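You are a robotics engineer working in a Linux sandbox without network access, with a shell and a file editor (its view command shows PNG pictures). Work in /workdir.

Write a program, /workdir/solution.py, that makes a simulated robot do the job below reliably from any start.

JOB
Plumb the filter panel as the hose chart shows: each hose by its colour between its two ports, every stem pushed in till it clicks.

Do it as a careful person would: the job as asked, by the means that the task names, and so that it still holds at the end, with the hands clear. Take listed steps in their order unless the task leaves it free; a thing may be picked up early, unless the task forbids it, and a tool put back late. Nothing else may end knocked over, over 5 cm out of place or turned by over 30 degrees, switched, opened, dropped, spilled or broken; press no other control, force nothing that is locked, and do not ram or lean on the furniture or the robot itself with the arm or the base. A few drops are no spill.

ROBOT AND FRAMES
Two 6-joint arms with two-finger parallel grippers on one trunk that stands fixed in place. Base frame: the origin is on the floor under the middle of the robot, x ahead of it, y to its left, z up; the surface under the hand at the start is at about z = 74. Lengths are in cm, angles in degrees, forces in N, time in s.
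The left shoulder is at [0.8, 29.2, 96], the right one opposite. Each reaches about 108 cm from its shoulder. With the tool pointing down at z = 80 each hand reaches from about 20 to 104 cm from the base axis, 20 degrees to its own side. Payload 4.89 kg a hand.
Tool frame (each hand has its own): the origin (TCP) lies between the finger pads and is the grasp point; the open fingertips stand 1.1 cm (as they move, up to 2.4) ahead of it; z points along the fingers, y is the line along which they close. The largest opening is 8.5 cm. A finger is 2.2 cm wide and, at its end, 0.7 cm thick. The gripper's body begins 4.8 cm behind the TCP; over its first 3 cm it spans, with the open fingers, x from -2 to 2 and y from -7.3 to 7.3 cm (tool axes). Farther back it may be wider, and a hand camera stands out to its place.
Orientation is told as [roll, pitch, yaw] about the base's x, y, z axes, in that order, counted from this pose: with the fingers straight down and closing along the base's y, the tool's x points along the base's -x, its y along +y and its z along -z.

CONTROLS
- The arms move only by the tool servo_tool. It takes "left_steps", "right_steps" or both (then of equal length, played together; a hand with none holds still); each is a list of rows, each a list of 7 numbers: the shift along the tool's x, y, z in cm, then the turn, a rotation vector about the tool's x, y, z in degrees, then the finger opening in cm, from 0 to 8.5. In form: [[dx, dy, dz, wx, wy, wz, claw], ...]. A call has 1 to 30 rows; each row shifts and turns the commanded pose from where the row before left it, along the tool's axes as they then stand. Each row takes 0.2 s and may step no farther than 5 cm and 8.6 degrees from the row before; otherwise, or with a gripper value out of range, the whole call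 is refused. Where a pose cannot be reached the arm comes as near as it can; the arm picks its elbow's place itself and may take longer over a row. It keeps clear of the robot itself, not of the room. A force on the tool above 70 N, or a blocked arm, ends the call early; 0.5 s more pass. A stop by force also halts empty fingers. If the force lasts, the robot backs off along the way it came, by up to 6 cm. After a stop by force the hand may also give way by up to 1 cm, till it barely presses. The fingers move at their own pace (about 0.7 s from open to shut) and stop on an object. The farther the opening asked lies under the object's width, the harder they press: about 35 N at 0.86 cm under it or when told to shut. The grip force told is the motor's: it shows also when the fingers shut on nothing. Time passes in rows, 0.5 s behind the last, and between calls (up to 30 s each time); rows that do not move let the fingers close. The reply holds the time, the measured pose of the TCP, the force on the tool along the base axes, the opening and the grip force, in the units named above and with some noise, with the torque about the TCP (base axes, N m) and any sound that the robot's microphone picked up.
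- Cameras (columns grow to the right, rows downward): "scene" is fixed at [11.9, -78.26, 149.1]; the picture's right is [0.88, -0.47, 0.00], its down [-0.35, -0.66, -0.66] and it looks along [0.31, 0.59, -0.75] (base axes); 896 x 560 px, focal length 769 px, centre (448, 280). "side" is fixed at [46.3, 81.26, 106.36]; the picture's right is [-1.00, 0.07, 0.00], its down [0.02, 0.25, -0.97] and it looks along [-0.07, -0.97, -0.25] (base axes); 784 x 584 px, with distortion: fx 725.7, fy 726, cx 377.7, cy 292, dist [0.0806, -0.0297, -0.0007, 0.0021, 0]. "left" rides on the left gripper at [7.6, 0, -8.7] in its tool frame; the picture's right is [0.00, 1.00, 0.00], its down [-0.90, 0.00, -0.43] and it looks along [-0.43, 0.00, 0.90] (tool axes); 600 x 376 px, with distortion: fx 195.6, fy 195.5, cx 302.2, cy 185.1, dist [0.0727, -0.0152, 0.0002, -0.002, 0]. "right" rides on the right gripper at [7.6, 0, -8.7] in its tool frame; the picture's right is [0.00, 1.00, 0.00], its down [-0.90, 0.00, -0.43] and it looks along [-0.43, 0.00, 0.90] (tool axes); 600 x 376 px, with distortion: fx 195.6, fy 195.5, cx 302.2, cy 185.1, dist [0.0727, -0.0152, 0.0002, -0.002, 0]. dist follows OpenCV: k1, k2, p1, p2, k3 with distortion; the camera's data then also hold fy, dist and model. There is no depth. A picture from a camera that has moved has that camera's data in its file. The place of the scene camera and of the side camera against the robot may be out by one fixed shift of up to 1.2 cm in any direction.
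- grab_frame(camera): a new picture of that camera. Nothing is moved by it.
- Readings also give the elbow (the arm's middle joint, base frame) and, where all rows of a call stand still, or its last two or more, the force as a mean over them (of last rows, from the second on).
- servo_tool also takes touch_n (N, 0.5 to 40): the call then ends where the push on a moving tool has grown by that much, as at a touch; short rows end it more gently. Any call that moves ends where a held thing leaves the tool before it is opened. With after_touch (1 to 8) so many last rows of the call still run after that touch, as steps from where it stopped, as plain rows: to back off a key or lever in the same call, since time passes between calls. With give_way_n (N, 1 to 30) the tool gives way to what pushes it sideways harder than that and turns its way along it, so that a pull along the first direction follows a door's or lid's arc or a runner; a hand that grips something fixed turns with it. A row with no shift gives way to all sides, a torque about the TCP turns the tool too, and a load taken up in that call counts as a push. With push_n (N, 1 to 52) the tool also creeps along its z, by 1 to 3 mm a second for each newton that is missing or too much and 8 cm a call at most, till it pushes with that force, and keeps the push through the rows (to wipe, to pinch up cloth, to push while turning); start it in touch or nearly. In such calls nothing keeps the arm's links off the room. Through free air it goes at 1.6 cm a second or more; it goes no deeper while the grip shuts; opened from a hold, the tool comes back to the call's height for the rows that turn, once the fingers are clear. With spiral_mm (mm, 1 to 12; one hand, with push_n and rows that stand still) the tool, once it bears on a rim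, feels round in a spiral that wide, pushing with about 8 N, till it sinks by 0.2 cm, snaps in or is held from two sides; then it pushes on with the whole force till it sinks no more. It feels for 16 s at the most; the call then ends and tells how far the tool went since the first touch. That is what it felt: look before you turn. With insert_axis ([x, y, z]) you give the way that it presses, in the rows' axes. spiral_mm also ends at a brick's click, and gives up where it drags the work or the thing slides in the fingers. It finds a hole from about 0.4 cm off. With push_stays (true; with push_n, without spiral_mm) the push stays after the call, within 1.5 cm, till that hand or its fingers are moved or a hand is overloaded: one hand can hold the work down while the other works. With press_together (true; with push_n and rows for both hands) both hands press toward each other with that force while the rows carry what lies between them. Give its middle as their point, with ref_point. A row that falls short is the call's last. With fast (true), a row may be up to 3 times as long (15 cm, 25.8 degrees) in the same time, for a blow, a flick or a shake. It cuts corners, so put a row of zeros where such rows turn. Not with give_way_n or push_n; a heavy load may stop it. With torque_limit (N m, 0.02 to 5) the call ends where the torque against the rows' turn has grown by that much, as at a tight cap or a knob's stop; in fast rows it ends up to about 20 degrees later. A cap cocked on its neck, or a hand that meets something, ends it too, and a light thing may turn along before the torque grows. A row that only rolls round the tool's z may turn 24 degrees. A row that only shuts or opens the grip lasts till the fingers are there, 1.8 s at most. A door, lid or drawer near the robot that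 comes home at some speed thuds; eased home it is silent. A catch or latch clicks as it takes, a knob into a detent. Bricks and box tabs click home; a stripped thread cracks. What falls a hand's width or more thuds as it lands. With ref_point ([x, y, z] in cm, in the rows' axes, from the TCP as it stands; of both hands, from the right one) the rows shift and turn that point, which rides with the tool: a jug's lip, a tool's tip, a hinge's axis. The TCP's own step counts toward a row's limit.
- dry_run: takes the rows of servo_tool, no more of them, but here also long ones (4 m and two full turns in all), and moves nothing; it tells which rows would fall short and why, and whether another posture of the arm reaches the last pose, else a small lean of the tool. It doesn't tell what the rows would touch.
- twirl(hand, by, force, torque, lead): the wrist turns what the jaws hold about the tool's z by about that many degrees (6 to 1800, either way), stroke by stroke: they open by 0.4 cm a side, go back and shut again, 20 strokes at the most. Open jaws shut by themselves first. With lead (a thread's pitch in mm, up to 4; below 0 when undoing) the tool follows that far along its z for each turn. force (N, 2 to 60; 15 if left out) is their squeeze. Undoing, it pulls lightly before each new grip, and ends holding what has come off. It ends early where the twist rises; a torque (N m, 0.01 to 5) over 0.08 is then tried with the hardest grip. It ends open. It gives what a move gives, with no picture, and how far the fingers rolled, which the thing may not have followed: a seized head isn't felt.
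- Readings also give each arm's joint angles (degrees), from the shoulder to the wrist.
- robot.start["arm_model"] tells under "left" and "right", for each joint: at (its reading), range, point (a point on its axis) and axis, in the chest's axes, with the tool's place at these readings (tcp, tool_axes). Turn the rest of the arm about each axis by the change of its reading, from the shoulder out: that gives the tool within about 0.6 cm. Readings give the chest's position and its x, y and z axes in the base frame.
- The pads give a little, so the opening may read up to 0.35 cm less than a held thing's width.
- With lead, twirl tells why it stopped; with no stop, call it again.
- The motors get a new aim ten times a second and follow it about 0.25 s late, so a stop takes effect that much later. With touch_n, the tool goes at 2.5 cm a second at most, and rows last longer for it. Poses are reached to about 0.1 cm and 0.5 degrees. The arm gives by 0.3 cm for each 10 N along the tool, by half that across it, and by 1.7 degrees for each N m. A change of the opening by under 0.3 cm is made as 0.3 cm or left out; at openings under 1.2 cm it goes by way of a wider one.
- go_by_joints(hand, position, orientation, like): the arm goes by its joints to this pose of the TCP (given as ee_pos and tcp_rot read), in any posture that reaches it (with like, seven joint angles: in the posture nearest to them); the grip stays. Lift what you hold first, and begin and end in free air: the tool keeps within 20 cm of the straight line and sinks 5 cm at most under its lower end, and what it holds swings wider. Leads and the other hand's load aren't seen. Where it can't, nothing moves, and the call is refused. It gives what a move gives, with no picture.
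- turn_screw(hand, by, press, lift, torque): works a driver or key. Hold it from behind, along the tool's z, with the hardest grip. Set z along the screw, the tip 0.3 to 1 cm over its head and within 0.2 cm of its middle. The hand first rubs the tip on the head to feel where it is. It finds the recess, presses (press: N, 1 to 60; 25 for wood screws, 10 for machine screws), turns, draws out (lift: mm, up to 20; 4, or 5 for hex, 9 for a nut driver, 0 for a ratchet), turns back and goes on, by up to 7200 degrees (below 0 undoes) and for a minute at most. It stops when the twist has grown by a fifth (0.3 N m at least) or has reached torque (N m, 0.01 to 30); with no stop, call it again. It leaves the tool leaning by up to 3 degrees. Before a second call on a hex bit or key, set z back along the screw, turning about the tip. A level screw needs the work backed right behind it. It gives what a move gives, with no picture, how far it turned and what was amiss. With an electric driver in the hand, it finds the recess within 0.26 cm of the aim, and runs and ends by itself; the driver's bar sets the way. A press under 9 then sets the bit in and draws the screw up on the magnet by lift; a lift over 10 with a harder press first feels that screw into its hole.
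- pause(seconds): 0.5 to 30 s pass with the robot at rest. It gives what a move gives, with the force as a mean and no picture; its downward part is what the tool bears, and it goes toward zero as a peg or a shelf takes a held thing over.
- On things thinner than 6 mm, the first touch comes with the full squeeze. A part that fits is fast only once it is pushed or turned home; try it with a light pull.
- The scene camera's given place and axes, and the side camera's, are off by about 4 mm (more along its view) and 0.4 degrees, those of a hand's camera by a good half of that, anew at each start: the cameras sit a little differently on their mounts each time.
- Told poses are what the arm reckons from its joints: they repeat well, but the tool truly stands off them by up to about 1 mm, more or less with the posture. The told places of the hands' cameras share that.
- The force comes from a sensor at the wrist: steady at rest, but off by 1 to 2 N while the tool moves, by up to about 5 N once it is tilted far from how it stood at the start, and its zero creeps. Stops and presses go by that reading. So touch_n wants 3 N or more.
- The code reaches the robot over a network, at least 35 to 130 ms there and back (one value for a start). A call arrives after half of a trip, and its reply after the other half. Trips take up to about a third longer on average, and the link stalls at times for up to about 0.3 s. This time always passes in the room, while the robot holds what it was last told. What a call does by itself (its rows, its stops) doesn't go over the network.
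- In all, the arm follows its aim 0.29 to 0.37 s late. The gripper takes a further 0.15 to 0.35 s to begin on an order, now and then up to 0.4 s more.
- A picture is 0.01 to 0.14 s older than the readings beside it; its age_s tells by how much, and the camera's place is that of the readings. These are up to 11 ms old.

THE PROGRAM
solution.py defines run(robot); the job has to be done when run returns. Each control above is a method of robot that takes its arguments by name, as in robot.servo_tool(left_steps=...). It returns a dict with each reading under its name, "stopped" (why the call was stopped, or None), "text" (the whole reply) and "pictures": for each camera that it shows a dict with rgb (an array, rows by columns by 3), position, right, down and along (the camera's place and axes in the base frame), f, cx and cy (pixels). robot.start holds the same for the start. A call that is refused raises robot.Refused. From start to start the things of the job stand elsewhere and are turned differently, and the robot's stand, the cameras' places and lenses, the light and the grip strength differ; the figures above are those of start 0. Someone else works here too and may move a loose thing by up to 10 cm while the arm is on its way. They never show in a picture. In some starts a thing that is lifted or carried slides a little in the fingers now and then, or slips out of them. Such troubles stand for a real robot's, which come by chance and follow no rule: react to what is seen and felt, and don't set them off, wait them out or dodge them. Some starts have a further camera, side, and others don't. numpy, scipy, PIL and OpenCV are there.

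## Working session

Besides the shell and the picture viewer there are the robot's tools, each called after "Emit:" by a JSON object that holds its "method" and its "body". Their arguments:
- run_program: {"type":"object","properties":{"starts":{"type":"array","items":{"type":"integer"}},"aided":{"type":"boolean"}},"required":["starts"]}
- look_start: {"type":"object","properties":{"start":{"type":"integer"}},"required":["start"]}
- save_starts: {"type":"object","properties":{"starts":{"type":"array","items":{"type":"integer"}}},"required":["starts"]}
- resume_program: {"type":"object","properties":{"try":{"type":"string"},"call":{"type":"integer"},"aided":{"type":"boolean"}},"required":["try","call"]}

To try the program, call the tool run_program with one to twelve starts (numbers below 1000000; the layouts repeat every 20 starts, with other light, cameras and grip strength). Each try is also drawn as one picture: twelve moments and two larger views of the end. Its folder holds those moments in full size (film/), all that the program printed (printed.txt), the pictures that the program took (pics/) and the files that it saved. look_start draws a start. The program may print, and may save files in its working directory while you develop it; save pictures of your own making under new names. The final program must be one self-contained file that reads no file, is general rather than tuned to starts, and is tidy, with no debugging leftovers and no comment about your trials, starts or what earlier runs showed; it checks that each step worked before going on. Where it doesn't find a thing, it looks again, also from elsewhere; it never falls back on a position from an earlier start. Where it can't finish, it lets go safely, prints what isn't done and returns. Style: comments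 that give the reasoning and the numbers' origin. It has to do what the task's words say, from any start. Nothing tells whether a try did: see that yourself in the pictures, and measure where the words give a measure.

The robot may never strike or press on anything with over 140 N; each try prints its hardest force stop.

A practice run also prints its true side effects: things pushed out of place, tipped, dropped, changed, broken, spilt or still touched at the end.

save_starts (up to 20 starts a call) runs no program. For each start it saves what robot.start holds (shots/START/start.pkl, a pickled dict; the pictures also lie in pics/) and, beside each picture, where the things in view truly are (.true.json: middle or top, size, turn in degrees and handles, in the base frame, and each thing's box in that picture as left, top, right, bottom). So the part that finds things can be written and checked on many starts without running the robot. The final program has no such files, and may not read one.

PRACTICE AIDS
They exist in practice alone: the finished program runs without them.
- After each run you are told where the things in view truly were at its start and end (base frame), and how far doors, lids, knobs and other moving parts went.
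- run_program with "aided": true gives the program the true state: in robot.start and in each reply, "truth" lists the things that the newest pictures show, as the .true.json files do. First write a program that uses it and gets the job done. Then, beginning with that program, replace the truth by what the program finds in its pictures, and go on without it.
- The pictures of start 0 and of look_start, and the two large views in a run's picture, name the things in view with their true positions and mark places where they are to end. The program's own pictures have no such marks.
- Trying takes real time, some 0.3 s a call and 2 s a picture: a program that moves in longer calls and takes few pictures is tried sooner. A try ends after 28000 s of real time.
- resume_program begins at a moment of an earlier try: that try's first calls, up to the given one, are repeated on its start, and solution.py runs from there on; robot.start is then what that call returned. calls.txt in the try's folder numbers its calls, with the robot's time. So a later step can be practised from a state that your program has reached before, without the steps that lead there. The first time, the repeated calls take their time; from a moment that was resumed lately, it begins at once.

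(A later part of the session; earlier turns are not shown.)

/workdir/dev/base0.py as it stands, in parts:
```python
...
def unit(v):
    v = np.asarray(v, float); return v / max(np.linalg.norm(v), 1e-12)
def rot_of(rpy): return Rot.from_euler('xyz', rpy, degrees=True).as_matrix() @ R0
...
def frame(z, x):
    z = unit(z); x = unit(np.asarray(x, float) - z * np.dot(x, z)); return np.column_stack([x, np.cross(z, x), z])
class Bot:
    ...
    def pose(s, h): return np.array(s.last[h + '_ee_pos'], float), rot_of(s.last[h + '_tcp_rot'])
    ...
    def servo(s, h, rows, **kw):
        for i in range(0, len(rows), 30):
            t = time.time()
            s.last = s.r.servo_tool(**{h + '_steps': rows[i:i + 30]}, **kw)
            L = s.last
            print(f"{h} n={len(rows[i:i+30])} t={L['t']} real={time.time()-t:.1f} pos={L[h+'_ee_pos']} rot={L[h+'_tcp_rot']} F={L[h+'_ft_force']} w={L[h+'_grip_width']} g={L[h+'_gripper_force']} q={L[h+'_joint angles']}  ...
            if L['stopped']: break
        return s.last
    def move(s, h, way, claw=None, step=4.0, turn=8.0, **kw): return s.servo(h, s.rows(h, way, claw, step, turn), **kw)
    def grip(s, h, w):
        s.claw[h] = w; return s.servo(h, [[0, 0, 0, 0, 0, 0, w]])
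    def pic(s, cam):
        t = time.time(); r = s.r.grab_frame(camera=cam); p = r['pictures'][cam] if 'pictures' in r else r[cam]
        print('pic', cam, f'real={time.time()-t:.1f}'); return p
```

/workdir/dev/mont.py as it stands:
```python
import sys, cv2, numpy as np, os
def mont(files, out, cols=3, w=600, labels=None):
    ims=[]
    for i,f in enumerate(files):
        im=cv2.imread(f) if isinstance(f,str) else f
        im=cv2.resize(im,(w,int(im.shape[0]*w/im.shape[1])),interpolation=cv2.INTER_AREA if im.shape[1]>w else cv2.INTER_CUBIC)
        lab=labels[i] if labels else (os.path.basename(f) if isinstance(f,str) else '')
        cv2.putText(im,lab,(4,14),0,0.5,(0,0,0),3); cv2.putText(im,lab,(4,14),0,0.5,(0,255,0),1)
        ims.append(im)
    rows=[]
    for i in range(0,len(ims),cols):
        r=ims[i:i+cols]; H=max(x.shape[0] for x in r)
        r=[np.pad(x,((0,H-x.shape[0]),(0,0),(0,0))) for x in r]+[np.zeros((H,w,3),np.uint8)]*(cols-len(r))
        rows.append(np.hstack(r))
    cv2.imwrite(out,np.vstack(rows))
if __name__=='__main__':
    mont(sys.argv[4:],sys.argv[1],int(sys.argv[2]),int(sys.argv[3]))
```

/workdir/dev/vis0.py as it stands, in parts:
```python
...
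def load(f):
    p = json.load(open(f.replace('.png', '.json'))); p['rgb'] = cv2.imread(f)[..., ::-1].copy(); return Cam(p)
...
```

View /workdir/v/a.png

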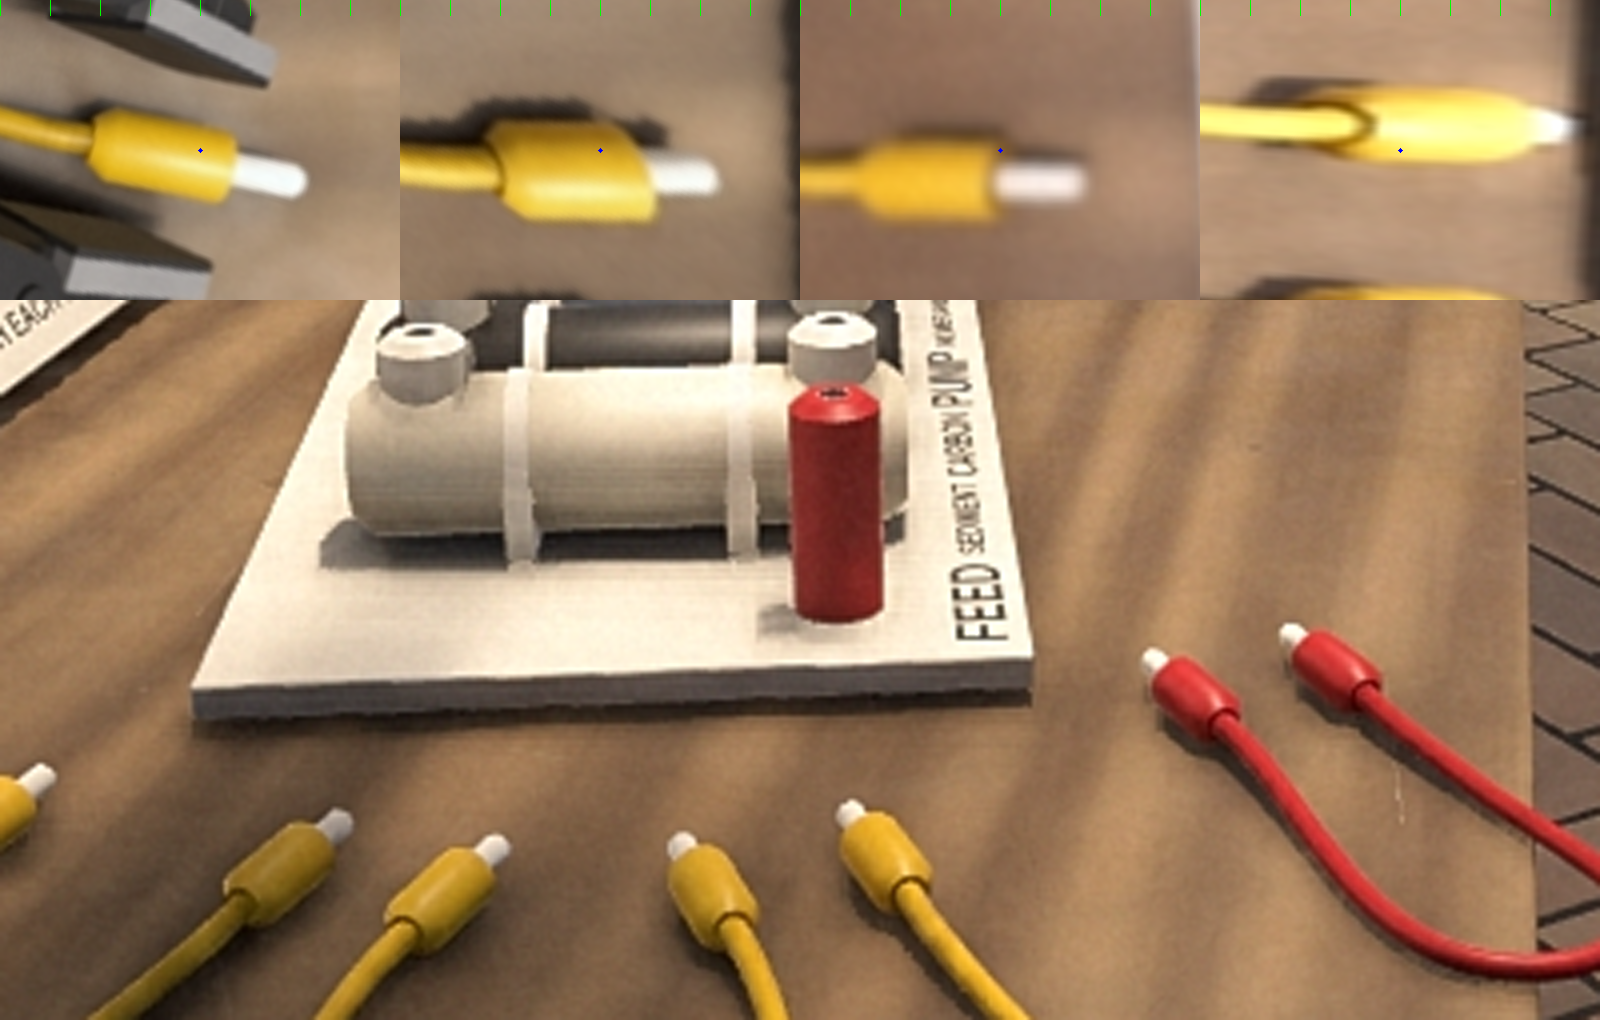

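```bash
cd /workdir; python3 -c "
import json,glob,pickle,numpy as np
for s in range(20):
    t=json.load(open(f'shots/{s}/pics/000_scene.true.json'))['things']
    d=pickle.load(open(f'shots/{s}/start.pkl','rb'))
    P=[(x['name'][0],*x['centre'],x['tilt']) for x in t if 'plug' in x['name']]
    print(s,' '.join(f'{n}({x:.0f},{y:.0f},{z:.1f},{t})' for n,x,y,z,t in P), 'side' in d['pictures'], d['pictures']['left']['rgb'].shape[:2], d['pictures']['left']['f'])
for s in range(0,20,3):
    d=pickle.load(open(f'shots/{s}/start.pkl','rb'))
    for h in ('left','right'):
        p=d['pictures'][h]; print(s,h,(p['position']-np.array(d[h+'_ee_pos'])).round(2),p['along'],p['f'],p['cx'],p['cy'],p.get('dist'), d['arm_model'][h]['point'][0])
"
```

```text
0 r(31,22,74.7,90) r(35,21,74.7,90) y(38,16,74.7,90) y(42,16,74.7,90) y(48,22,74.7,90) y(52,21,74.7,90) y(65,14,74.7,90) y(69,15,74.7,90) b(32,-39,74.7,90) b(36,-40,74.7,90) True (376, 600) 195.6
1 r(33,12,74.7,90) r(36,14,74.7,90) y(42,26,74.7,90) y(46,25,74.7,90) y(48,33,75.3,87) y(49,30,74.7,90) y(67,32,75.0,85) y(65,30,74.7,90) b(38,-32,74.7,90) b(42,-31,74.7,90) True (376, 600) 195.6
2 r(39,17,74.7,90) r(42,19,74.7,90) y(46,17,74.7,90) y(50,17,74.7,90) y(56,20,74.7,90) y(60,21,74.7,90) y(67,18,74.7,90) y(71,17,74.7,90) b(36,-30,74.7,90) b(40,-31,74.7,90) True (376, 600) 195.6
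3 r(40,26,74.7,90) r(43,28,74.7,90) y(48,26,74.7,90) y(52,28,74.7,90) y(58,22,74.7,90) y(62,22,74.7,90) y(66,26,74.7,90) y(70,25,74.7,90) b(42,-32,74.7,90) b(46,-31,74.7,90) True (376, 600) 195.6
4 r(45,20,74.7,90) r(48,22,74.7,90) y(61,12,76.2,98) y(56,19,74.7,89) y(63,26,74.7,90) y(65,24,74.7,90) y(81,19,74.8,94) y(73,24,74.8,94) b(45,-36,74.7,90) b(49,-34,74.7,90) True (376, 600) 195.6
5 r(38,21,74.7,90) r(42,23,74.7,90) y(46,21,74.7,90) y(50,20,74.7,90) y(69,10,74.7,90) y(73,10,74.7,90) y(69,19,74.7,90) y(73,19,74.7,90) b(41,-36,74.7,90) b(45,-37,74.7,90) True (376, 600) 195.6
6 r(27,27,74.7,90) r(31,26,74.7,90) y(38,26,74.7,90) y(42,26,74.7,90) y(48,24,74.7,90) y(51,24,74.7,90) y(67,21,74.7,90) y(71,21,74.7,90) b(32,-35,74.7,90) b(35,-34,74.7,90) True (376, 600) 195.6
7 r(51,41,74.7,90) r(55,43,74.7,90) y(51,30,74.7,90) y(55,31,74.7,90) y(66,41,74.7,90) y(70,41,74.7,90) y(78,41,74.7,90) y(82,42,74.7,90) b(52,-12,74.7,90) b(56,-11,74.7,90) True (376, 600) 195.6
8 r(39,32,74.7,90) r(43,32,74.7,90) y(46,32,74.7,90) y(50,32,74.7,90) y(55,33,74.7,90) y(58,33,74.7,90) y(73,36,74.8,94) y(68,37,74.8,94) b(41,-22,74.7,90) b(45,-22,74.7,90) True (376, 600) 195.6
9 r(43,37,74.7,90) r(47,38,74.7,90) y(53,37,74.7,90) y(57,37,74.7,90) y(62,35,74.7,90) y(66,35,74.7,90) y(81,25,74.7,90) y(85,24,74.7,90) b(43,-21,74.7,90) b(46,-23,74.7,90) True (376, 600) 195.6
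10 r(46,21,74.7,90) r(42,24,74.8,94) y(55,18,74.7,90) y(57,18,74.7,90) y(62,18,74.7,90) y(65,20,74.7,90) y(70,19,74.7,90) y(74,18,74.7,90) b(48,-38,74.7,90) b(52,-38,74.7,90) True (376, 600) 195.6
11 r(41,30,74.7,90) r(45,29,74.7,90) y(54,38,74.7,90) y(58,38,74.7,90) y(62,32,74.7,90) y(66,32,74.7,90) y(71,32,74.7,90) y(75,32,74.7,90) b(47,-26,74.7,90) b(51,-26,74.7,90) True (376, 600) 195.6
12 r(29,27,74.7,90) r(33,26,74.7,90) y(37,23,74.7,90) y(41,23,74.7,90) y(47,26,74.7,90) y(50,24,74.7,90) y(54,27,74.7,86) y(56,26,74.7,90) b(28,-32,74.7,90) b(31,-34,74.7,90) True (376, 600) 195.6
13 r(59,30,74.7,90) r(63,29,74.7,90) y(69,31,74.7,90) y(73,30,74.7,90) y(78,28,74.7,90) y(82,28,74.7,90) y(87,31,74.7,90) y(90,32,74.7,90) b(57,-28,74.7,90) b(61,-28,74.7,90) True (376, 600) 195.6
14 r(32,20,74.7,90) r(36,21,74.7,90) y(44,21,74.7,90) y(48,20,74.7,90) y(52,16,74.7,90) y(56,16,74.7,90) y(65,21,74.7,90) y(69,20,74.7,90) b(38,-36,74.7,90) b(42,-37,74.7,90) True (376, 600) 195.6
15 r(49,18,74.7,90) r(53,18,74.7,90) y(59,28,74.7,90) y(63,29,74.7,90) y(67,28,74.7,90) y(71,29,74.7,90) y(80,31,74.7,90) y(83,30,74.7,90) b(52,-18,74.7,90) b(54,-18,74.7,90) True (376, 600) 195.6
16 r(38,30,74.7,90) r(42,28,74.7,90) y(46,32,74.7,90) y(50,32,74.7,90) y(56,30,74.7,90) y(60,30,74.7,90) y(70,30,74.7,90) y(74,28,74.7,90) b(45,-32,74.7,90) b(49,-33,74.7,90) True (376, 600) 195.6
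17 r(38,12,74.7,90) r(42,14,74.7,90) y(48,23,74.7,90) y(51,25,74.7,90) y(57,26,74.7,90) y(61,25,74.7,90) y(68,24,74.7,90) y(72,24,74.7,90) b(38,-34,74.7,90) b(42,-33,74.7,90) True (376, 600) 195.6
18 r(33,33,74.7,90) r(37,30,74.7,90) y(44,28,74.7,87) y(46,28,74.7,88) y(51,28,74.7,90) y(55,28,74.7,90) y(62,31,74.7,90) y(66,33,74.7,90) b(40,-31,75.2,91) b(43,-32,74.7,90) True (376, 600) 195.6
19 r(41,23,74.7,90) r(45,23,74.7,90) y(52,36,74.7,90) y(56,35,74.7,90) y(60,37,74.7,90) y(64,36,74.7,90) y(77,33,74.7,90) y(80,34,74.7,90) b(47,-26,74.7,90) b(51,-26,74.7,90) True (376, 600) 195.6
0 left [-7.64  0.    8.72] [ 4.290e-01  6.000e-04 -9.033e-01] 195.6 302.2 185.1 [ 0.0727 -0.0152  0.0002 -0.002   0.    ] [6.0, 42.0, 0.0]
0 right [-7.59 -0.09  8.72] [ 0.4298  0.     -0.9029] 195.6 302.2 185.1 [ 0.0727 -0.0152  0.0002 -0.002   0.    ] [6.0, -42.0, 0.0]
3 left [-7.58 -0.12  8.71] [ 0.4297  0.0021 -0.9029] 195.6 302.2 185.1 [ 0.0727 -0.0152  0.0002 -0.002   0.    ] [6.0, 42.0, 0.0]
3 right [-7.5  -0.09  8.76] [ 0.4293  0.002  -0.9032] 195.6 302.2 185.1 [ 0.0727 -0.0152  0.0002 -0.002   0.    ] [6.0, -42.0, 0.0]
6 left [-7.61 -0.05  8.72] [ 0.4355 -0.0013 -0.9002] 195.6 302.2 185.1 [ 0.0727 -0.0152  0.0002 -0.002   0.    ] [6.0, 42.0, 0.0]
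6 right [-7.51 -0.06  8.72] [ 4.337e-01 -1.000e-04 -9.010e-01] 195.6 302.2 185.1 [ 0.0727 -0.0152  0.0002 -0.002   0.    ] [6.0, -42.0, 0.0]
9 left [-7.52 -0.04  8.72] [ 4.295e-01  2.000e-04 -9.030e-01] 195.6 302.2 185.1 [ 0.0727 -0.0152  0.0002 -0.002   0.    ] [6.0, 42.0, 0.0]
9 right [-7.52 -0.01  8.75] [ 0.43   -0.     -0.9029] 195.6 302.2 185.1 [ 0.0727 -0.0152  0.0002 -0.002   0.    ] [6.0, -42.0, 0.0]
12 left [-7.52  0.03  8.69] [ 4.303e-01 -1.000e-04 -9.027e-01] 195.6 302.2 185.1 [ 0.0727 -0.0152  0.0002 -0.002   0.    ] [6.0, 42.0, 0.0]
12 right [-7.53  0.07  8.73] [ 4.279e-01 -2.000e-04 -9.038e-01] 195.6 302.2 185.1 [ 0.0727 -0.0152  0.0002 -0.002   0.    ] [6.0, -42.0, 0.0]
15 left [-7.52 -0.01  8.74] [ 0.4305  0.0019 -0.9026] 195.6 302.2 185.1 [ 0.0727 -0.0152  0.0002 -0.002   0.    ] [6.0, 42.0, 0.0]
15 right [-7.49  0.02  8.73] [ 4.315e-01  2.000e-04 -9.021e-01] 195.6 302.2 185.1 [ 0.0727 -0.0152  0.0002 -0.002   0.    ] [6.0, -42.0, 0.0]
18 left [-7.58 -0.07  8.69] [ 4.304e-01  8.000e-04 -9.027e-01] 195.6 302.2 185.1 [ 0.0727 -0.0152  0.0002 -0.002   0.    ] [6.0, 42.0, 0.0]
18 right [-7.55 -0.06  8.74] [ 4.306e-01  8.000e-04 -9.025e-01] 195.6 302.2 185.1 [ 0.0727 -0.0152  0.0002 -0.002   0.    ] [6.0, -42.0, 0.0]
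```

```bash
cd /workdir/dev && cat > pan0.py <<'EOF'
import numpy as np, cv2
from scipy.optimize import least_squares
from scipy.spatial.transform import Rotation as Rot
PORTS = {'FEED': (-5.6, 18), 'SEDIMENT IN': (5.6, 12), 'SEDIMENT OUT': (-5.6, 12), 'CARBON IN': (5.6, 6), 'CARBON OUT': (-5.6, 6),
         'PUMP IN': (5.6, 0), 'PUMP OUT': (-5.6, 0), 'MEMBRANE IN': (5.6, -6), 'PURE': (0, -6), 'WASTE': (-5.6, -6),
         'METER IN': (5.6, -12), 'METER OUT': (-5.6, -12), 'TANK': (5.6, -18), 'DRAIN': (-5.6, -18)}
GRID = np.array([(x, y, 0) for x, y in PORTS.values()], float)
def rz(d): return Rot.from_euler('z', d, degrees=True).as_matrix()
class View:
    def __init__(s, p, mount=np.zeros(6)):
        s.pic = p; s.rgb = p['rgb']
        u, _, vt = np.linalg.svd(np.array([p['right'], p['down'], p['along']], float)); M = u @ vt
        s.c = np.array(p['position'], float) + mount[:3] @ M; s.M = Rot.from_rotvec(mount[3:6]).as_matrix() @ M
        s.K = np.array([[p['f'], 0, p['cx']], [0, p.get('fy', p['f']), p['cy']], [0, 0, 1.]]); s.d = np.array(p.get('dist', np.zeros(5)), float)
    def px(s, P):
        q = (np.asarray(P, float) - s.c) @ s.M.T; z = np.maximum(q[..., 2], 1e-3); x = np.clip(q[..., 0] / z, -2, 2); y = np.clip(q[..., 1] / z, -1.4, 1.4); r = x * x + y * y
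        k1, k2, p1, p2, k3 = s.d; g = 1 + r * (k1 + r * (k2 + r * k3))
        return np.stack([(x * g + 2 * p1 * x * y + p2 * (r + 2 * x * x)) * s.K[0, 0] + s.K[0, 2], (y * g + p1 * (r + 2 * y * y) + 2 * p2 * x * y) * s.K[1, 1] + s.K[1, 2]], -1)
    def ray(s, uv):
        uv = np.asarray(uv, float); n = cv2.undistortPointsIter(uv.reshape(-1, 1, 2), s.K, s.d, None, None, (3, 40, 1e-6)).reshape(-1, 2)
        d = np.c_[n, np.ones(len(n))] @ s.M; return (d / np.linalg.norm(d, axis=1)[:, None]).reshape(uv.shape[:-1] + (3,))
    def on(s, uv, z):
        d = s.ray(uv); return s.c + d * ((z - s.c[2]) / d[..., 2:3])
    def flat(s, mid, half, res, img=None):
        X, Y = np.meshgrid(np.arange(-half[0], half[0] + 1e-6, res) + mid[0], np.arange(-half[1], half[1] + 1e-6, res) + mid[1], indexing='ij')
        uv = s.px(np.stack([X, Y, np.full_like(X, mid[2])], -1)).astype(np.float32)
        return cv2.remap(s.rgb if img is None else img, uv[..., 0], uv[..., 1], cv2.INTER_CUBIC), X, Y, uv
def dots(im, res):
    g = np.log(im.astype(np.float32).mean(2) + 12)
    c = cv2.GaussianBlur(g, (0, 0), 0.12 / res); out = None
    for a in np.arange(8) * np.pi / 4:
        sh = cv2.warpAffine(c, np.float32([[1, 0, 0.68 / res * np.cos(a)], [0, 1, 0.68 / res * np.sin(a)]]), c.shape[::-1], borderMode=cv2.BORDER_REPLICATE)
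        out = sh if out is None else np.minimum(out, sh)
    return out - c
def coarse(v, z=81.2):
    res = 0.15; im, X, Y, uv = v.flat((55, 0, z), (35, 50), res)
    D = np.clip(dots(im, res), 0, 0.4); D = cv2.GaussianBlur(cv2.dilate(D, np.ones((5, 5))), (0, 0), 2)
    best = (-1,)
    for yaw in np.arange(-30, 30.1, 1):
        S = sum(np.roll(D, (-int(round(p[0] / res)), -int(round(p[1] / res))), (0, 1)) for p in GRID @ rz(yaw).T)
        i = np.unravel_index(S.argmax(), S.shape)
        if S[i] > best[0]: best = (S[i], np.array([X[i], Y[i], z, yaw]))
    return best
def ports_at(pose): return GRID @ rz(pose[3]).T + pose[:3]
def dot(v, X, reach):
    uv = v.px(X)
    if not (8 < uv[0] < 592 and 8 < uv[1] < 210) or (v.c - X)[2] < 0.6 * np.linalg.norm(v.c - X): return None
    res = 0.05; im, XX, YY, _ = v.flat(X, (reach + 1, reach + 1), res)
    d = dots(im, res); d[np.hypot(XX - X[0], YY - X[1]) > reach] = 0
    i = np.unravel_index(d.argmax(), d.shape)
    if d[i] < 0.15: return None
    g = im.astype(np.float32).mean(2); m = np.array([XX[i], YY[i]])
    for k in range(3):
        r = np.hypot(XX - m[0], YY - m[1]); w = np.clip(np.percentile(g[(r > 0.5) & (r < 0.7)], 20) * 0.7 + 0.3 * g[i] - g, 0, None) * (r < 0.55)
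        if w.sum() == 0: return None
        m = np.array([(w * XX).sum(), (w * YY).sum()]) / w.sum()
    return v.px([*m, X[2]])
def calibrate(pics, pose, verbose=True):
    x = np.r_[np.zeros(12), pose]
    for reach in (1.0, 0.6, 0.4):
        obs = []
        for h, p in pics:
            v = View(p, x[6 * h:6 * h + 6]); o = [(j, dot(v, X, reach)) for j, X in enumerate(ports_at(x[12:]))]; o = [a for a in o if a[1] is not None]
            obs.append((np.array([a[0] for a in o], int), np.array([a[1] for a in o]).reshape(-1, 2)))
        def res(x):
            P = ports_at(x[12:]); out = [(View(p, x[6 * h:6 * h + 6]).px(P[j]) - uv).ravel() / 0.5 for (h, p), (j, uv) in zip(pics, obs)]
            return np.concatenate(out + [x[:12] / np.tile([.25] * 3 + [.0045] * 3, 2)])
        r = least_squares(res, x, loss='soft_l1', x_scale=np.r_[np.tile([.25] * 3 + [.0045] * 3, 2), 1, 1, 1, 1]); x = r.x
    if verbose:
        P = ports_at(x[12:])
        for (h, p), (j, uv) in zip(pics, obs):
            e = View(p, x[6 * h:6 * h + 6]).px(P[j]) - uv; print(h, len(j), e.mean(0).round(2), e.std(0).round(2))
        print(x[:3].round(3), np.degrees(x[3:6]).round(2), x[6:9].round(3), np.degrees(x[9:12]).round(2), x[12:].round(3))
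        print(np.sqrt(np.diag(np.linalg.inv(r.jac.T @ r.jac))).round(3))
    return x
EOF
cat > e3.py <<'EOF'
def run(robot):
    b = Bot(robot); S = []
    c = np.array([44.4, -9.5, 81.2])
    def look(h, yaw, pitch, height, off=(0,0)):
        R = rot_of([0, pitch, yaw]); along = R @ np.array([-0.43, 0, 0.9])
        cam = c + [*off, 0] - unit(along - 0.2 * R @ np.array([-0.9, 0, -0.43])) * height
        b.move(h, [(cam - R @ np.array([7.6, 0, -8.7]), R)]); S.append((int(h == 'right'), b.pic(h)))
    b.move('left', [([50, 40, 108], rot_of([0, 0, 0]))])
    for yaw, pitch, ht in [(0, 35, 24), (-60, 35, 24), (-90, 20, 20), (0, 10, 22), (60, 35, 24), (90, 20, 20), (0, 35, 17)]: look('right', yaw, pitch, ht)
    b.move('right', [([50, -45, 108], rot_of([0, 0, 0]))])
    for yaw, pitch, ht in [(0, 35, 24), (-60, 35, 24), (-90, 20, 20), (0, 10, 22), (60, 35, 24), (90, 20, 20), (0, 35, 17)]: look('left', yaw, pitch, ht)
    pickle.dump(S, open('S.pkl', 'wb'))
    for i in range(4): b.servo('left', [[0, 0, 0, 0, 0, 0, 8.5]])
    for i in range(4): b.servo('left', [[0, 0.3, 0, 0, 0, 0, 8.5]])
    for i in range(4): b.servo('left', [[0, -0.05, 0, 0, 0, 0, 8.5]])
EOF
cat base0.py e3.py > ../solution.py
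```

```text
(no output)
```

Emit:
{"method": "run_program", "body": {"starts": [0]}}

```text
start 0: the program ran to its end; ended at 57 s after 42 calls; force stops 0; side effects: none; picture: runs/004_start0/film.png
truly, at the start (base frame, cm): red hose middle [33.3, 30.3, 74.4]; red hose plug middle [30.8, 21.5, 74.7], turned 4.0 degrees; red hose plug middle [34.8, 21.3, 74.7], turned 173.0 degrees; yellow hose middle [40.6, 25.2, 74.4]; yellow hose plug middle [38.5, 16.3, 74.7], turned 5.0 degrees; yellow hose plug middle [42.5, 16.3, 74.7], turned 174.0 degrees; yellow hose middle [51.3, 30.3, 74.4]; yellow hose plug middle [47.6, 22.0, 74.7], turned -5.0 degrees; yellow hose plug middle [51.5, 21.2, 74.7], turned 163.0 degrees; yellow hose middle [65.6, 23.7, 74.4]; yellow hose plug middle [65.1, 14.5, 74.7], turned 15.0 degrees; yellow hose plug middle [69.0, 15.2, 74.7], turned -176.0 degrees; blue hose middle [32.4, -48.6, 74.4]; blue hose plug middle [32.4, -39.4, 74.7], turned 7.0 degrees; blue hose plug middle [36.3, -40.3, 74.7], turned 139.0 degrees; blue hose middle [47.0, -49.9, 74.4]
truly, at the end (base frame, cm): red hose middle [33.3, 30.3, 74.4]; red hose plug middle [30.8, 21.5, 74.7], turned 4.0 degrees; red hose plug middle [34.8, 21.3, 74.7], turned 173.0 degrees; yellow hose middle [40.6, 25.2, 74.4]; yellow hose plug middle [38.5, 16.3, 74.7], turned 5.0 degrees; yellow hose plug middle [42.5, 16.3, 74.7], turned 174.0 degrees; yellow hose middle [51.3, 30.3, 74.4]; yellow hose plug middle [47.6, 22.0, 74.7], turned -5.0 degrees; yellow hose plug middle [51.5, 21.2, 74.7], turned 163.0 degrees; yellow hose middle [65.6, 23.7, 74.4]; yellow hose plug middle [65.1, 14.5, 74.7], turned 15.0 degrees; yellow hose plug middle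 [69.0, 15.2, 74.7], turned -176.0 degrees; blue hose middle [32.4, -48.6, 74.4]; blue hose plug middle [32.4, -39.4, 74.7], turned 7.0 degrees; blue hose plug middle [36.3, -40.3, 74.7], turned 139.0 degrees; blue hose middle [47.0, -49.9, 74.4]
55.7, 76.0] stop=None ['pictures']
pic left real=0.6
left n=5 t=40.8 real=0.8 pos=[44.46, -3.3, 90.27] rot=[0.0, 20.0, 90.3] F=[0.7, 0.2, 0.3] w=8.53 g=0.0 q=[29.4, 16.5, 0.0, 114.2, 140.9, 72.7, 121.3] stop=None ['pictures']
pic left real=0.5
left n=12 t=44.2 real=1.4 pos=[51.61, -9.56, 85.65] rot=[0.1, 35.1, 0.0] F=[-0.3, -1.2, -0.6] w=8.53 g=0.0 q=[31.1, 49.2, 0.0, 60.5, 78.5, 72.8, 26.3] stop=None ['pictures']
pic left real=0.8
left n=1 t=45.4 real=0.4 pos=[51.61, -9.53, 85.64] rot=[0.2, 35.2, 0.1] F=[0.0, -1.2, -0.4] w=8.53 g=0.1 q=[31.1, 49.2, 0.0, 60.5, 78.5, 72.8, 26.3] stop=None ['pictures']
left n=1 t=46.4 real=0.4 pos=[51.61, -9.53, 85.64] rot=[0.2, 35.2, 0.1] F=[-0.3, -0.8, -0.3] w=8.53 g=0.0 q=[31.1, 49.2, 0.0, 60.5, 78.5, 72.8, 26.3] stop=None ['pictures']
left n=1 t=47.5 real=0.4 pos=[51.61, -9.53, 85.64] rot=[0.2, 35.2, 0.1] F=[0.1, -0.7, -0.7] w=8.53 g=0.0 q=[31.1, 49.2, 0.0, 60.5, 78.5, 72.8, 26.3] stop=None ['pictures']
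left n=1 t=48.5 real=0.4 pos=[51.61, -9.53, 85.64] rot=[0.2, 35.2, 0.1] F=[-0.1, -1.0, -0.9] w=8.53 g=0.0 q=[31.1, 49.2, 0.0, 60.5, 78.5, 72.8, 26.3] stop=None ['pictures']
left n=1 t=49.5 real=0.4 pos=[51.64, -9.22, 85.6] rot=[0.2, 35.2, 0.1] F=[0.3, -1.7, -0.9] w=8.53 g=0.0 q=[30.9, 48.9, 0.0, 61.0, 78.7, 72.9, 26.1] stop=None ['pictures']
left n=1 t=50.6 real=0.7 pos=[51.64, -8.9, 85.62] rot=[0.2, 35.2, 0.1] F=[0.3, -1.2, -1.2] w=8.53 g=0.1 q=[30.7, 48.7, 0.0, 61.4, 78.8, 73.0, 26.0] stop=None ['pictures']
left n=1 t=51.6 real=0.4 pos=[51.64, -8.58, 85.62] rot=[0.2, 35.2, 0.1] F=[0.9, -1.6, -0.9] w=8.53 g=0.1 q=[30.5, 48.3, 0.0, 62.1, 79.1, 73.1, 25.8] stop=None ['pictures']
left n=1 t=52.6 real=0.4 pos=[51.66, -8.37, 85.61] rot=[0.2, 35.2, 0.1] F=[0.4, -1.7, -0.7] w=8.53 g=0.0 q=[30.3, 48.1, 0.0, 62.4, 79.2, 73.2, 25.6] stop=None ['pictures']
left n=1 t=53.6 real=0.4 pos=[51.66, -8.38, 85.61] rot=[0.2, 35.2, 0.1] F=[0.3, -1.2, -1.0] w=8.53 g=0.1 q=[30.3, 48.1, 0.0, 62.4, 79.2, 73.2, 25.6] stop=None ['pictures']
left n=1 t=54.7 real=0.4 pos=[51.6, -8.44, 85.62] rot=[0.2, 35.2, 0.1] F=[0.0, -1.2, -1.1] w=8.53 g=0.1 q=[30.4, 48.2, 0.0, 62.4, 79.2, 73.1, 25.7] stop=None ['pictures']
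left n=1 t=55.7 real=0.7 pos=[51.61, -8.44, 85.62] rot=[0.2, 35.2, 0.1] F=[-0.1, -1.3, -0.8] w=8.53 g=0.0 q=[30.4, 48.2, 0.0, 62.4, 79.2, 73.1, 25.7] stop=None ['pictures']
left n=1 t=56.8 real=0.5 pos=[51.65, -8.59, 85.61] rot=[0.2, 35.2, 0.1] F=[0.3, -1.1, -0.9] w=8.53 g=0.0 q=[30.5, 48.3, 0.0, 62.0, 79.0, 73.1, 25.8] stop=None ['pictures']
```

```bash
cd /workdir/dev && cat > t4.py <<'EOF'
from pan0 import *
import pickle, time
S=pickle.load(open('/workdir/runs/004_start0/S.pkl','rb'))
for h,p in S[:3]:
    t=time.time(); c=coarse(View(p)); print(c,time.time()-t)
x=calibrate(S,coarse(View(S[0][1]))[1])
np.save('cal0.npy',x)
x=calibrate([S[i] for i in (0,2,5,7,9,12)],coarse(View(S[0][1]))[1])
EOF
python3 t4.py
```

```text
(np.float32(3.5768948), array([44.  , -9.65, 81.2 ,  3.  ])) 0.11986947059631348
(np.float32(3.3011293), array([44.6, -9.2, 81.2,  3. ])) 0.10365986824035645
(np.float32(3.0259082), array([44.9, -9.5, 81.2,  3. ])) 0.10330367088317871
1 13 [0.   0.12] [0.15 0.12]
1 7 [0.11 0.11] [0.05 0.07]
1 6 [ 0.04 -0.15] [0.14 0.14]
1 13 [-0.05 -0.04] [0.16 0.09]
1 10 [ 0.02 -0.1 ] [0.06 0.1 ]
1 7 [-0.2   0.13] [0.14 0.14]
1 7 [ 0.08 -0.06] [0.12 0.09]
0 13 [ 0.14 -0.08] [0.05 0.06]
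0 8 [0.09 0.21] [0.04 0.06]
0 6 [-0.2  -0.11] [0.08 0.12]
0 13 [-0.1   0.12] [0.16 0.05]
0 11 [ 0.09 -0.05] [0.07 0.06]
0 7 [ 0.09 -0.03] [0.19 0.1 ]
0 6 [-0.21 -0.08] [0.06 0.02]
[-0.166 -0.066  0.276] [ 0.04 -0.06 -0.  ] [-0.24   0.192  0.502] [0.29 0.02 0.15] [44.601 -9.808 81.281  2.735]
[0.032 0.031 0.031 0.001 0.001 0.002 0.031 0.036 0.031 0.002 0.001 0.002
 0.006 0.007 0.027 0.138]
1 13 [-0.02  0.01] [0.11 0.11]
1 6 [ 0.18 -0.05] [0.17 0.14]
1 7 [-0.13  0.04] [0.16 0.16]
0 13 [ 0.04 -0.06] [0.06 0.07]
0 6 [-0.15  0.12] [0.08 0.09]
0 7 [ 0.04 -0.01] [0.19 0.09]
[-0.169 -0.032  0.221] [-0.07 -0.06 -0.06] [-0.259  0.213  0.443] [0.24 0.01 0.09] [44.604 -9.817 81.353  2.676]
[0.047 0.061 0.073 0.003 0.002 0.003 0.048 0.072 0.072 0.003 0.002 0.003
 0.01  0.009 0.074 0.194]
```

```bash
cd /workdir/dev && cat >> base0.py <<'EOF'
def plugs(b, idx):
    T = [t for t in b.last['truth'] if 'plug' in t['name']]
    return [(T[i]['centre'], T[i]['yaw'], T[i]['tilt']) for i in idx]
def port(x, y):
    a = np.radians(2.735); return np.array([44.60 + x * np.cos(a) - y * np.sin(a), -9.81 + x * np.sin(a) + y * np.cos(a), 81.28])
U = np.array([0, 0, 1.])
EOF
cat > e4.py <<'EOF'
def run(robot):
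    b = Bot(robot); h = 'left'
    b.move('right', [([36, -28, 95], rot_of([0, 0, 0])), ([36, -26, 92], rot_of([0, -35, 80]))])
    c = np.array([51.5, 21.2, 74.7]); a = unit([np.sin(np.radians(-17)), -np.cos(np.radians(-17)), 0]); u = U
    th = np.radians(57)
    R = frame(a * np.sin(th) - u * np.cos(th), a * np.cos(th) + u * np.sin(th))
    corner = c - a * 0.8 - u * 0.55
    p = corner - R @ np.array([-1.1, 0, 2.4])
    b.move(h, [(p + u * 8, R)], claw=3.0)
    b.move(h, [(p + u * 0.5, R)], step=2)
    b.move(h, [(p, R)], step=0.5)
    b.grip(h, 0)
    p, R = b.pose(h); tip = R.T @ (c + a * 2.1 - p); ax = R.T @ a; print('tip', tip, ax)
    b.move(h, [(p + u * 18, R)], step=2)
    P = port(-5.6, 12); R2 = rot_of([0, -33, 90]); print(R2 @ ax)
    b.move(h, [(P + u * 8 - R2 @ tip, R2)], step=2.5)
    robot.pause(seconds=2)
    b.move(h, [(P + u * 0.5 - R2 @ tip, R2)], step=1.5)
    b.move(h, [(P + u * 0.5 - R2 @ tip, R2)], step=1.5)
    b.pic('left'); b.pic('right'); b.pic('side'); print(plugs(b, [4, 5]), P)
    for k in range(12):
        r = b.servo(h, [[*(ax * 0.25), 0, 0, 0, 0]])
        print(plugs(b, [4, 5]), [l for l in r['text'].split('\n') if ':' not in l or 'ound' in l or 'heard' in l], [k for k in r if k not in robot.start])
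        if abs(r['left_ft_force'][2]) > 35: break
    b.pic('left'); b.pic('right'); b.pic('side')
    print(r['text'])
EOF
cat base0.py e4.py > ../solution.py
```

```text
(no output)
```

Emit:
{"method": "run_program", "body": {"starts": [0], "aided": true}}

```text
start 0: the program ran to its end; ended at 37 s after 28 calls; force stops 0; side effects: ro yellow2 hose b is still touched; picture: runs/005_start0/film.png
truly, at the start (base frame, cm): red hose middle [33.3, 30.3, 74.4]; red hose plug middle [30.8, 21.5, 74.7], turned 4.0 degrees; red hose plug middle [34.8, 21.3, 74.7], turned 173.0 degrees; yellow hose middle [40.6, 25.2, 74.4]; yellow hose plug middle [38.5, 16.3, 74.7], turned 5.0 degrees; yellow hose plug middle [42.5, 16.3, 74.7], turned 174.0 degrees; yellow hose middle [51.3, 30.3, 74.4]; yellow hose plug middle [47.6, 22.0, 74.7], turned -5.0 degrees; yellow hose plug middle [51.5, 21.2, 74.7], turned 163.0 degrees; yellow hose middle [65.6, 23.7, 74.4]; yellow hose plug middle [65.1, 14.5, 74.7], turned 15.0 degrees; yellow hose plug middle [69.0, 15.2, 74.7], turned -176.0 degrees; blue hose middle [32.4, -48.6, 74.4]; blue hose plug middle [32.4, -39.4, 74.7], turned 7.0 degrees; blue hose plug middle [36.3, -40.3, 74.7], turned 139.0 degrees; blue hose middle [47.0, -49.9, 74.4]
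truly, at the end (base frame, cm): red hose middle [33.3, 30.3, 74.4]; red hose plug middle [30.8, 21.5, 74.7], turned 4.0 degrees; red hose plug middle [34.8, 21.3, 74.7], turned 173.0 degrees; yellow hose middle [40.6, 25.2, 74.4]; yellow hose plug middle [38.5, 16.3, 74.7], turned 5.0 degrees; yellow hose plug middle [42.5, 16.3, 74.7], turned 174.0 degrees; yellow hose middle [35.5, 2.0, 89.5]; yellow hose plug middle [35.6, 2.0, 79.9], turned -87.0 degrees; yellow hose plug middle [38.5, 1.9, 81.7], turned -88.0 degrees; yellow hose middle [65.6, 23.7, 74.4]; yellow hose plug middle [65.1, 14.5, 74.7], turned 15.0 degrees; yellow hose plug middle [69.0, 15.2, 74.7], turned -176.0 degrees; blue hose middle [32.4, -48.6, 74.4]; blue hose plug middle [32.4, -39.4, 74.7], turned 7.0 degrees; blue hose plug middle [36.3, -40.3, 74.7], turned 139.0 degrees; blue hose middle [47.0, -49.9, 74.4]
.4, 31.1, 0.0, 95.3, 100.5, 112.0, 142.5] stop=None ['pictures']
[([35.6, 2.2, 80.6], -88.0, 11), ([38.5, 2.0, 82.3], -88.0, 0)] [] ["left joints allow a turn about the tool's z of"]
left n=1 t=32.0 real=1.4 pos=[38.52, 0.3, 84.51] rot=[-0.2, -33.7, 90.1] F=[1.0, 2.5, 12.7] w=1.43 g=35.0 q=[47.4, 31.2, 0.0, 95.2, 100.5, 112.2, 142.6] stop=None ['pictures']
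[([35.6, 2.1, 80.4], -88.0, 11), ([38.5, 1.9, 82.2], -88.0, 0)] [] ["left joints allow a turn about the tool's z of"]
left n=1 t=33.1 real=1.0 pos=[38.5, 0.25, 84.43] rot=[-0.3, -33.8, 90.1] F=[0.5, 2.4, 16.2] w=1.43 g=35.0 q=[47.5, 31.4, 0.0, 95.2, 100.5, 112.2, 142.7] stop=None ['pictures']
[([35.6, 2.1, 80.4], -88.0, 11), ([38.5, 1.9, 82.2], -88.0, 1)] [] ["left joints allow a turn about the tool's z of"]
left n=1 t=34.1 real=1.2 pos=[38.54, 0.24, 83.99] rot=[-0.2, -33.4, 90.0] F=[0.2, 0.1, 11.0] w=1.43 g=34.6 q=[47.4, 31.6, 0.0, 95.5, 101.3, 112.0, 142.5] stop=None ['pictures']
[([35.6, 2.0, 79.9], -88.0, 11), ([38.5, 1.9, 81.7], -88.0, 1)] ['heard: snap'] ["left joints allow a turn about the tool's z of", 'heard']
left n=1 t=35.2 real=1.0 pos=[38.54, 0.23, 83.99] rot=[-0.2, -33.6, 90.0] F=[-0.3, 1.4, 17.6] w=1.43 g=34.6 q=[47.4, 31.7, 0.0, 95.4, 101.1, 112.1, 142.5] stop=None ['pictures']
[([35.6, 2.0, 79.9], -87.0, 11), ([38.5, 1.9, 81.7], -88.0, 1)] [] ["left joints allow a turn about the tool's z of"]
left n=1 t=36.2 real=1.1 pos=[38.52, 0.23, 83.89] rot=[-0.2, -33.9, 90.1] F=[-1.7, 2.6, 24.6] w=1.43 g=34.7 q=[47.5, 31.9, 0.0, 95.2, 100.9, 112.3, 142.7] stop=None ['pictures']
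[([35.6, 2.0, 79.9], -87.0, 11), ([38.5, 1.9, 81.7], -88.0, 1)] [] ["left joints allow a turn about the tool's z of"]
pic left real=0.9
pic right real=0.6
pic side real=0.9
t: 36.2
left_ee_pos: [38.52, 0.23, 83.89]
left_tcp_rot: [-0.2, -33.9, 90.1]
left_ft_force: [-1.7, 2.6, 24.6]
left_ft_torque: [0.37, -0.02, -0.04]
left_grip_width: 1.43
left_gripper_force: 34.7
left_joint angles: [47.5, 31.9, 0.0, 95.2, 100.9, 112.3, 142.7]
left_elbow: [20.7, 25.01, 132.11]
right_ee_pos: [35.92, -26.05, 92.02]
right_tcp_rot: [-0.4, -35.2, 80.2]
right_ft_force: [-0.3, -1.6, 0.3]
right_ft_torque: [0.23, -0.01, -0.03]
right_grip_width: 8.53
right_gripper_force: 0.1
right_joint angles: [-24.5, -27.0, 0.0, 148.4, 111.6, 56.0, -107.6]
right_elbow: [-11.29, -33.39, 133.9]
left joints allow a turn about the tool's z of: [310.0, -30.0]
chest position: [-0.02, 0.0, 96.02]
chest axes: [[1.0, 0.0, 0.0003], [0.0, 1.0, -0.0001], [-0.0003, 0.0001, 1.0]]
```

```bash
cd /workdir/runs/005_start0; cut -c1-135 printed.txt | head -42; cat calls.txt | tr '\n' ';'; cd pics; python3 /workdir/dev/mont.py /workdir/v/a.png 3 600 $(ls *.png | tail -n 6)
```

```text
right n=17 t=4.2 real=1.9 pos=[35.94, -26.05, 92.0] rot=[-0.4, -35.2, 80.2] F=[-0.3, -1.4, 0.6] w=8.53 g=0.0 q=[-24.5, -27.0, 0.0, 148.
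left n=12 t=7.5 real=1.4 pos=[52.11, 23.25, 84.47] rot=[0.1, 57.3, 73.3] F=[1.3, -0.7, -0.2] w=2.97 g=0.0 q=[-15.7, 25.1, 0.0, 116.1, 1
left n=4 t=9.1 real=1.1 pos=[52.18, 23.4, 76.85] rot=[0.0, 56.8, 73.1] F=[1.5, -0.6, -0.4] w=2.97 g=0.1 q=[-15.7, 34.5, 0.0, 117.2, 112
left n=1 t=10.1 real=0.5 pos=[52.16, 23.31, 76.37] rot=[0.0, 56.7, 72.6] F=[1.6, -0.5, -0.3] w=2.97 g=0.0 q=[-15.5, 35.2, 0.0, 117.0, 1
left n=1 t=11.8 real=1.1 pos=[52.16, 23.32, 76.36] rot=[0.0, 56.7, 72.6] F=[1.1, -0.7, -0.3] w=1.43 g=34.5 q=[-15.6, 35.3, 0.0, 117.0, 
tip [ 0.98450594 -0.01882851  4.5223208 ] [ 0.54900944 -0.00698126  0.83578699]
left n=9 t=14.4 real=2.8 pos=[52.16, 23.39, 94.34] rot=[-0.1, 57.0, 72.6] F=[1.1, -0.8, -1.3] w=1.43 g=34.5 q=[-15.7, 15.1, 0.0, 110.9,
[ 0.00698126 -0.00523584 -0.99996192]
left n=12 t=17.6 real=3.9 pos=[38.41, 0.28, 93.63] rot=[-0.3, -32.9, 90.2] F=[-0.4, 0.0, 0.6] w=1.43 g=34.7 q=[47.3, 24.5, 0.0, 90.3, 8
left n=6 t=22.3 real=2.5 pos=[38.42, 0.3, 86.06] rot=[0.3, -33.1, 89.9] F=[-0.5, -0.3, 0.8] w=1.43 g=34.7 q=[47.3, 29.7, 0.0, 94.8, 98.
left n=1 t=23.3 real=0.9 pos=[38.43, 0.3, 86.07] rot=[0.3, -33.1, 89.9] F=[-0.5, -0.3, 0.8] w=1.43 g=34.6 q=[47.2, 29.7, 0.0, 94.8, 98.
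pic left real=0.8
pic right real=0.6
pic side real=1.2
[([35.5, 2.3, 82.0], -88.0, 11), ([38.4, 1.9, 83.8], -88.0, 2)] [38.43377934  1.90911783 81.28      ]
left n=1 t=24.8 real=1.1 pos=[38.42, 0.3, 85.87] rot=[0.3, -33.1, 89.9] F=[-0.2, -0.6, 0.9] w=1.43 g=34.8 q=[47.3, 29.9, 0.0, 94.9, 99.
[([35.5, 2.3, 82.0], -88.0, 11), ([38.4, 1.9, 83.6], -88.0, 2)] [] ["left joints allow a turn about the tool's z of"]
left n=1 t=25.9 real=1.1 pos=[38.42, 0.29, 85.65] rot=[0.3, -33.1, 89.9] F=[-0.8, -0.1, 1.7] w=1.43 g=34.9 q=[47.3, 30.1, 0.0, 95.0, 99
[([35.5, 2.3, 82.0], -88.0, 11), ([38.4, 1.9, 83.4], -88.0, 2)] [] ["left joints allow a turn about the tool's z of"]
left n=1 t=26.9 real=1.4 pos=[38.46, 0.34, 85.45] rot=[0.1, -33.3, 90.0] F=[0.0, 1.5, 4.2] w=1.43 g=34.6 q=[47.3, 30.3, 0.0, 95.0, 99.5
[([35.6, 2.3, 81.3], -88.0, 11), ([38.5, 2.0, 83.1], -88.0, 2)] [] ["left joints allow a turn about the tool's z of"]
left n=1 t=27.9 real=1.2 pos=[38.52, 0.31, 85.26] rot=[0.0, -33.5, 90.0] F=[1.1, 1.9, 5.8] w=1.43 g=34.9 q=[47.3, 30.6, 0.0, 94.9, 99.6
[([35.6, 2.2, 81.2], -88.0, 11), ([38.5, 2.0, 83.0], -88.0, 1)] [] ["left joints allow a turn about the tool's z of"]
left n=1 t=29.0 real=1.1 pos=[38.52, 0.33, 85.06] rot=[-0.1, -33.5, 90.1] F=[1.8, 2.9, 7.6] w=1.43 g=35.2 q=[47.4, 30.7, 0.0, 95.1, 99.
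[([35.6, 2.2, 81.1], -88.0, 11), ([38.5, 2.0, 82.8], -88.0, 1)] [] ["left joints allow a turn about the tool's z of"]
left n=1 t=30.0 real=1.1 pos=[38.52, 0.31, 84.72] rot=[-0.1, -33.4, 90.0] F=[2.3, 1.7, 4.2] w=1.43 g=34.7 q=[47.3, 30.9, 0.0, 95.4, 100
[([35.6, 2.2, 80.6], -88.0, 11), ([38.5, 2.0, 82.4], -88.0, 0)] [] ["left joints allow a turn about the tool's z of"]
left n=1 t=31.0 real=1.1 pos=[38.52, 0.32, 84.65] rot=[-0.2, -33.5, 90.1] F=[1.8, 1.9, 7.8] w=1.43 g=34.9 q=[47.4, 31.1, 0.0, 95.3, 100
[([35.6, 2.2, 80.6], -88.0, 11), ([38.5, 2.0, 82.3], -88.0, 0)] [] ["left joints allow a turn about the tool's z of"]
left n=1 t=32.0 real=1.4 pos=[38.52, 0.3, 84.51] rot=[-0.2, -33.7, 90.1] F=[1.0, 2.5, 12.7] w=1.43 g=35.0 q=[47.4, 31.2, 0.0, 95.2, 100
[([35.6, 2.1, 80.4], -88.0, 11), ([38.5, 1.9, 82.2], -88.0, 0)] [] ["left joints allow a turn about the tool's z of"]
left n=1 t=33.1 real=1.0 pos=[38.5, 0.25, 84.43] rot=[-0.3, -33.8, 90.1] F=[0.5, 2.4, 16.2] w=1.43 g=35.0 q=[47.5, 31.4, 0.0, 95.2, 100
[([35.6, 2.1, 80.4], -88.0, 11), ([38.5, 1.9, 82.2], -88.0, 1)] [] ["left joints allow a turn about the tool's z of"]
left n=1 t=34.1 real=1.2 pos=[38.54, 0.24, 83.99] rot=[-0.2, -33.4, 90.0] F=[0.2, 0.1, 11.0] w=1.43 g=34.6 q=[47.4, 31.6, 0.0, 95.5, 10
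[([35.6, 2.0, 79.9], -88.0, 11), ([38.5, 1.9, 81.7], -88.0, 1)] ['heard: snap'] ["left joints allow a turn about the tool's z of", 'hea
left n=1 t=35.2 real=1.0 pos=[38.54, 0.23, 83.99] rot=[-0.2, -33.6, 90.0] F=[-0.3, 1.4, 17.6] w=1.43 g=34.6 q=[47.4, 31.7, 0.0, 95.4, 1
[([35.6, 2.0, 79.9], -87.0, 11), ([38.5, 1.9, 81.7], -88.0, 1)] [] ["left joints allow a turn about the tool's z of"]
left n=1 t=36.2 real=1.1 pos=[38.52, 0.23, 83.89] rot=[-0.2, -33.9, 90.1] F=[-1.7, 2.6, 24.6] w=1.43 g=34.7 q=[47.5, 31.9, 0.0, 95.2, 1
[([35.6, 2.0, 79.9], -87.0, 11), ([38.5, 1.9, 81.7], -88.0, 1)] [] ["left joints allow a turn about the tool's z of"]
pic left real=0.9
pic right real=0.6
pic side real=0.9
1 4.2 s servo_tool;2 7.5 s servo_tool;3 9.1 s servo_tool;4 10.1 s servo_tool;5 11.8 s servo_tool;6 14.4 s servo_tool;7 17.6 s servo_tool;8 20.3 s pause;9 22.3 s servo_tool;10 23.3 s servo_tool;11 23.5 s grab_frame;12 23.6 s grab_frame;13 23.8 s grab_frame;14 24.8 s servo_tool;15 25.9 s servo_tool;16 26.9 s servo_tool;17 27.9 s servo_tool;18 29.0 s servo_tool;19 30.0 s servo_tool;20 31.0 s servo_tool;21 32.0 s servo_tool;22 33.1 s servo_tool;23 34.1 s servo_tool;24 35.2 s servo_tool;25 36.2 s servo_tool;26 36.3 s grab_frame;27 36.5 s grab_frame;28 36.6 s grab_frame;
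```

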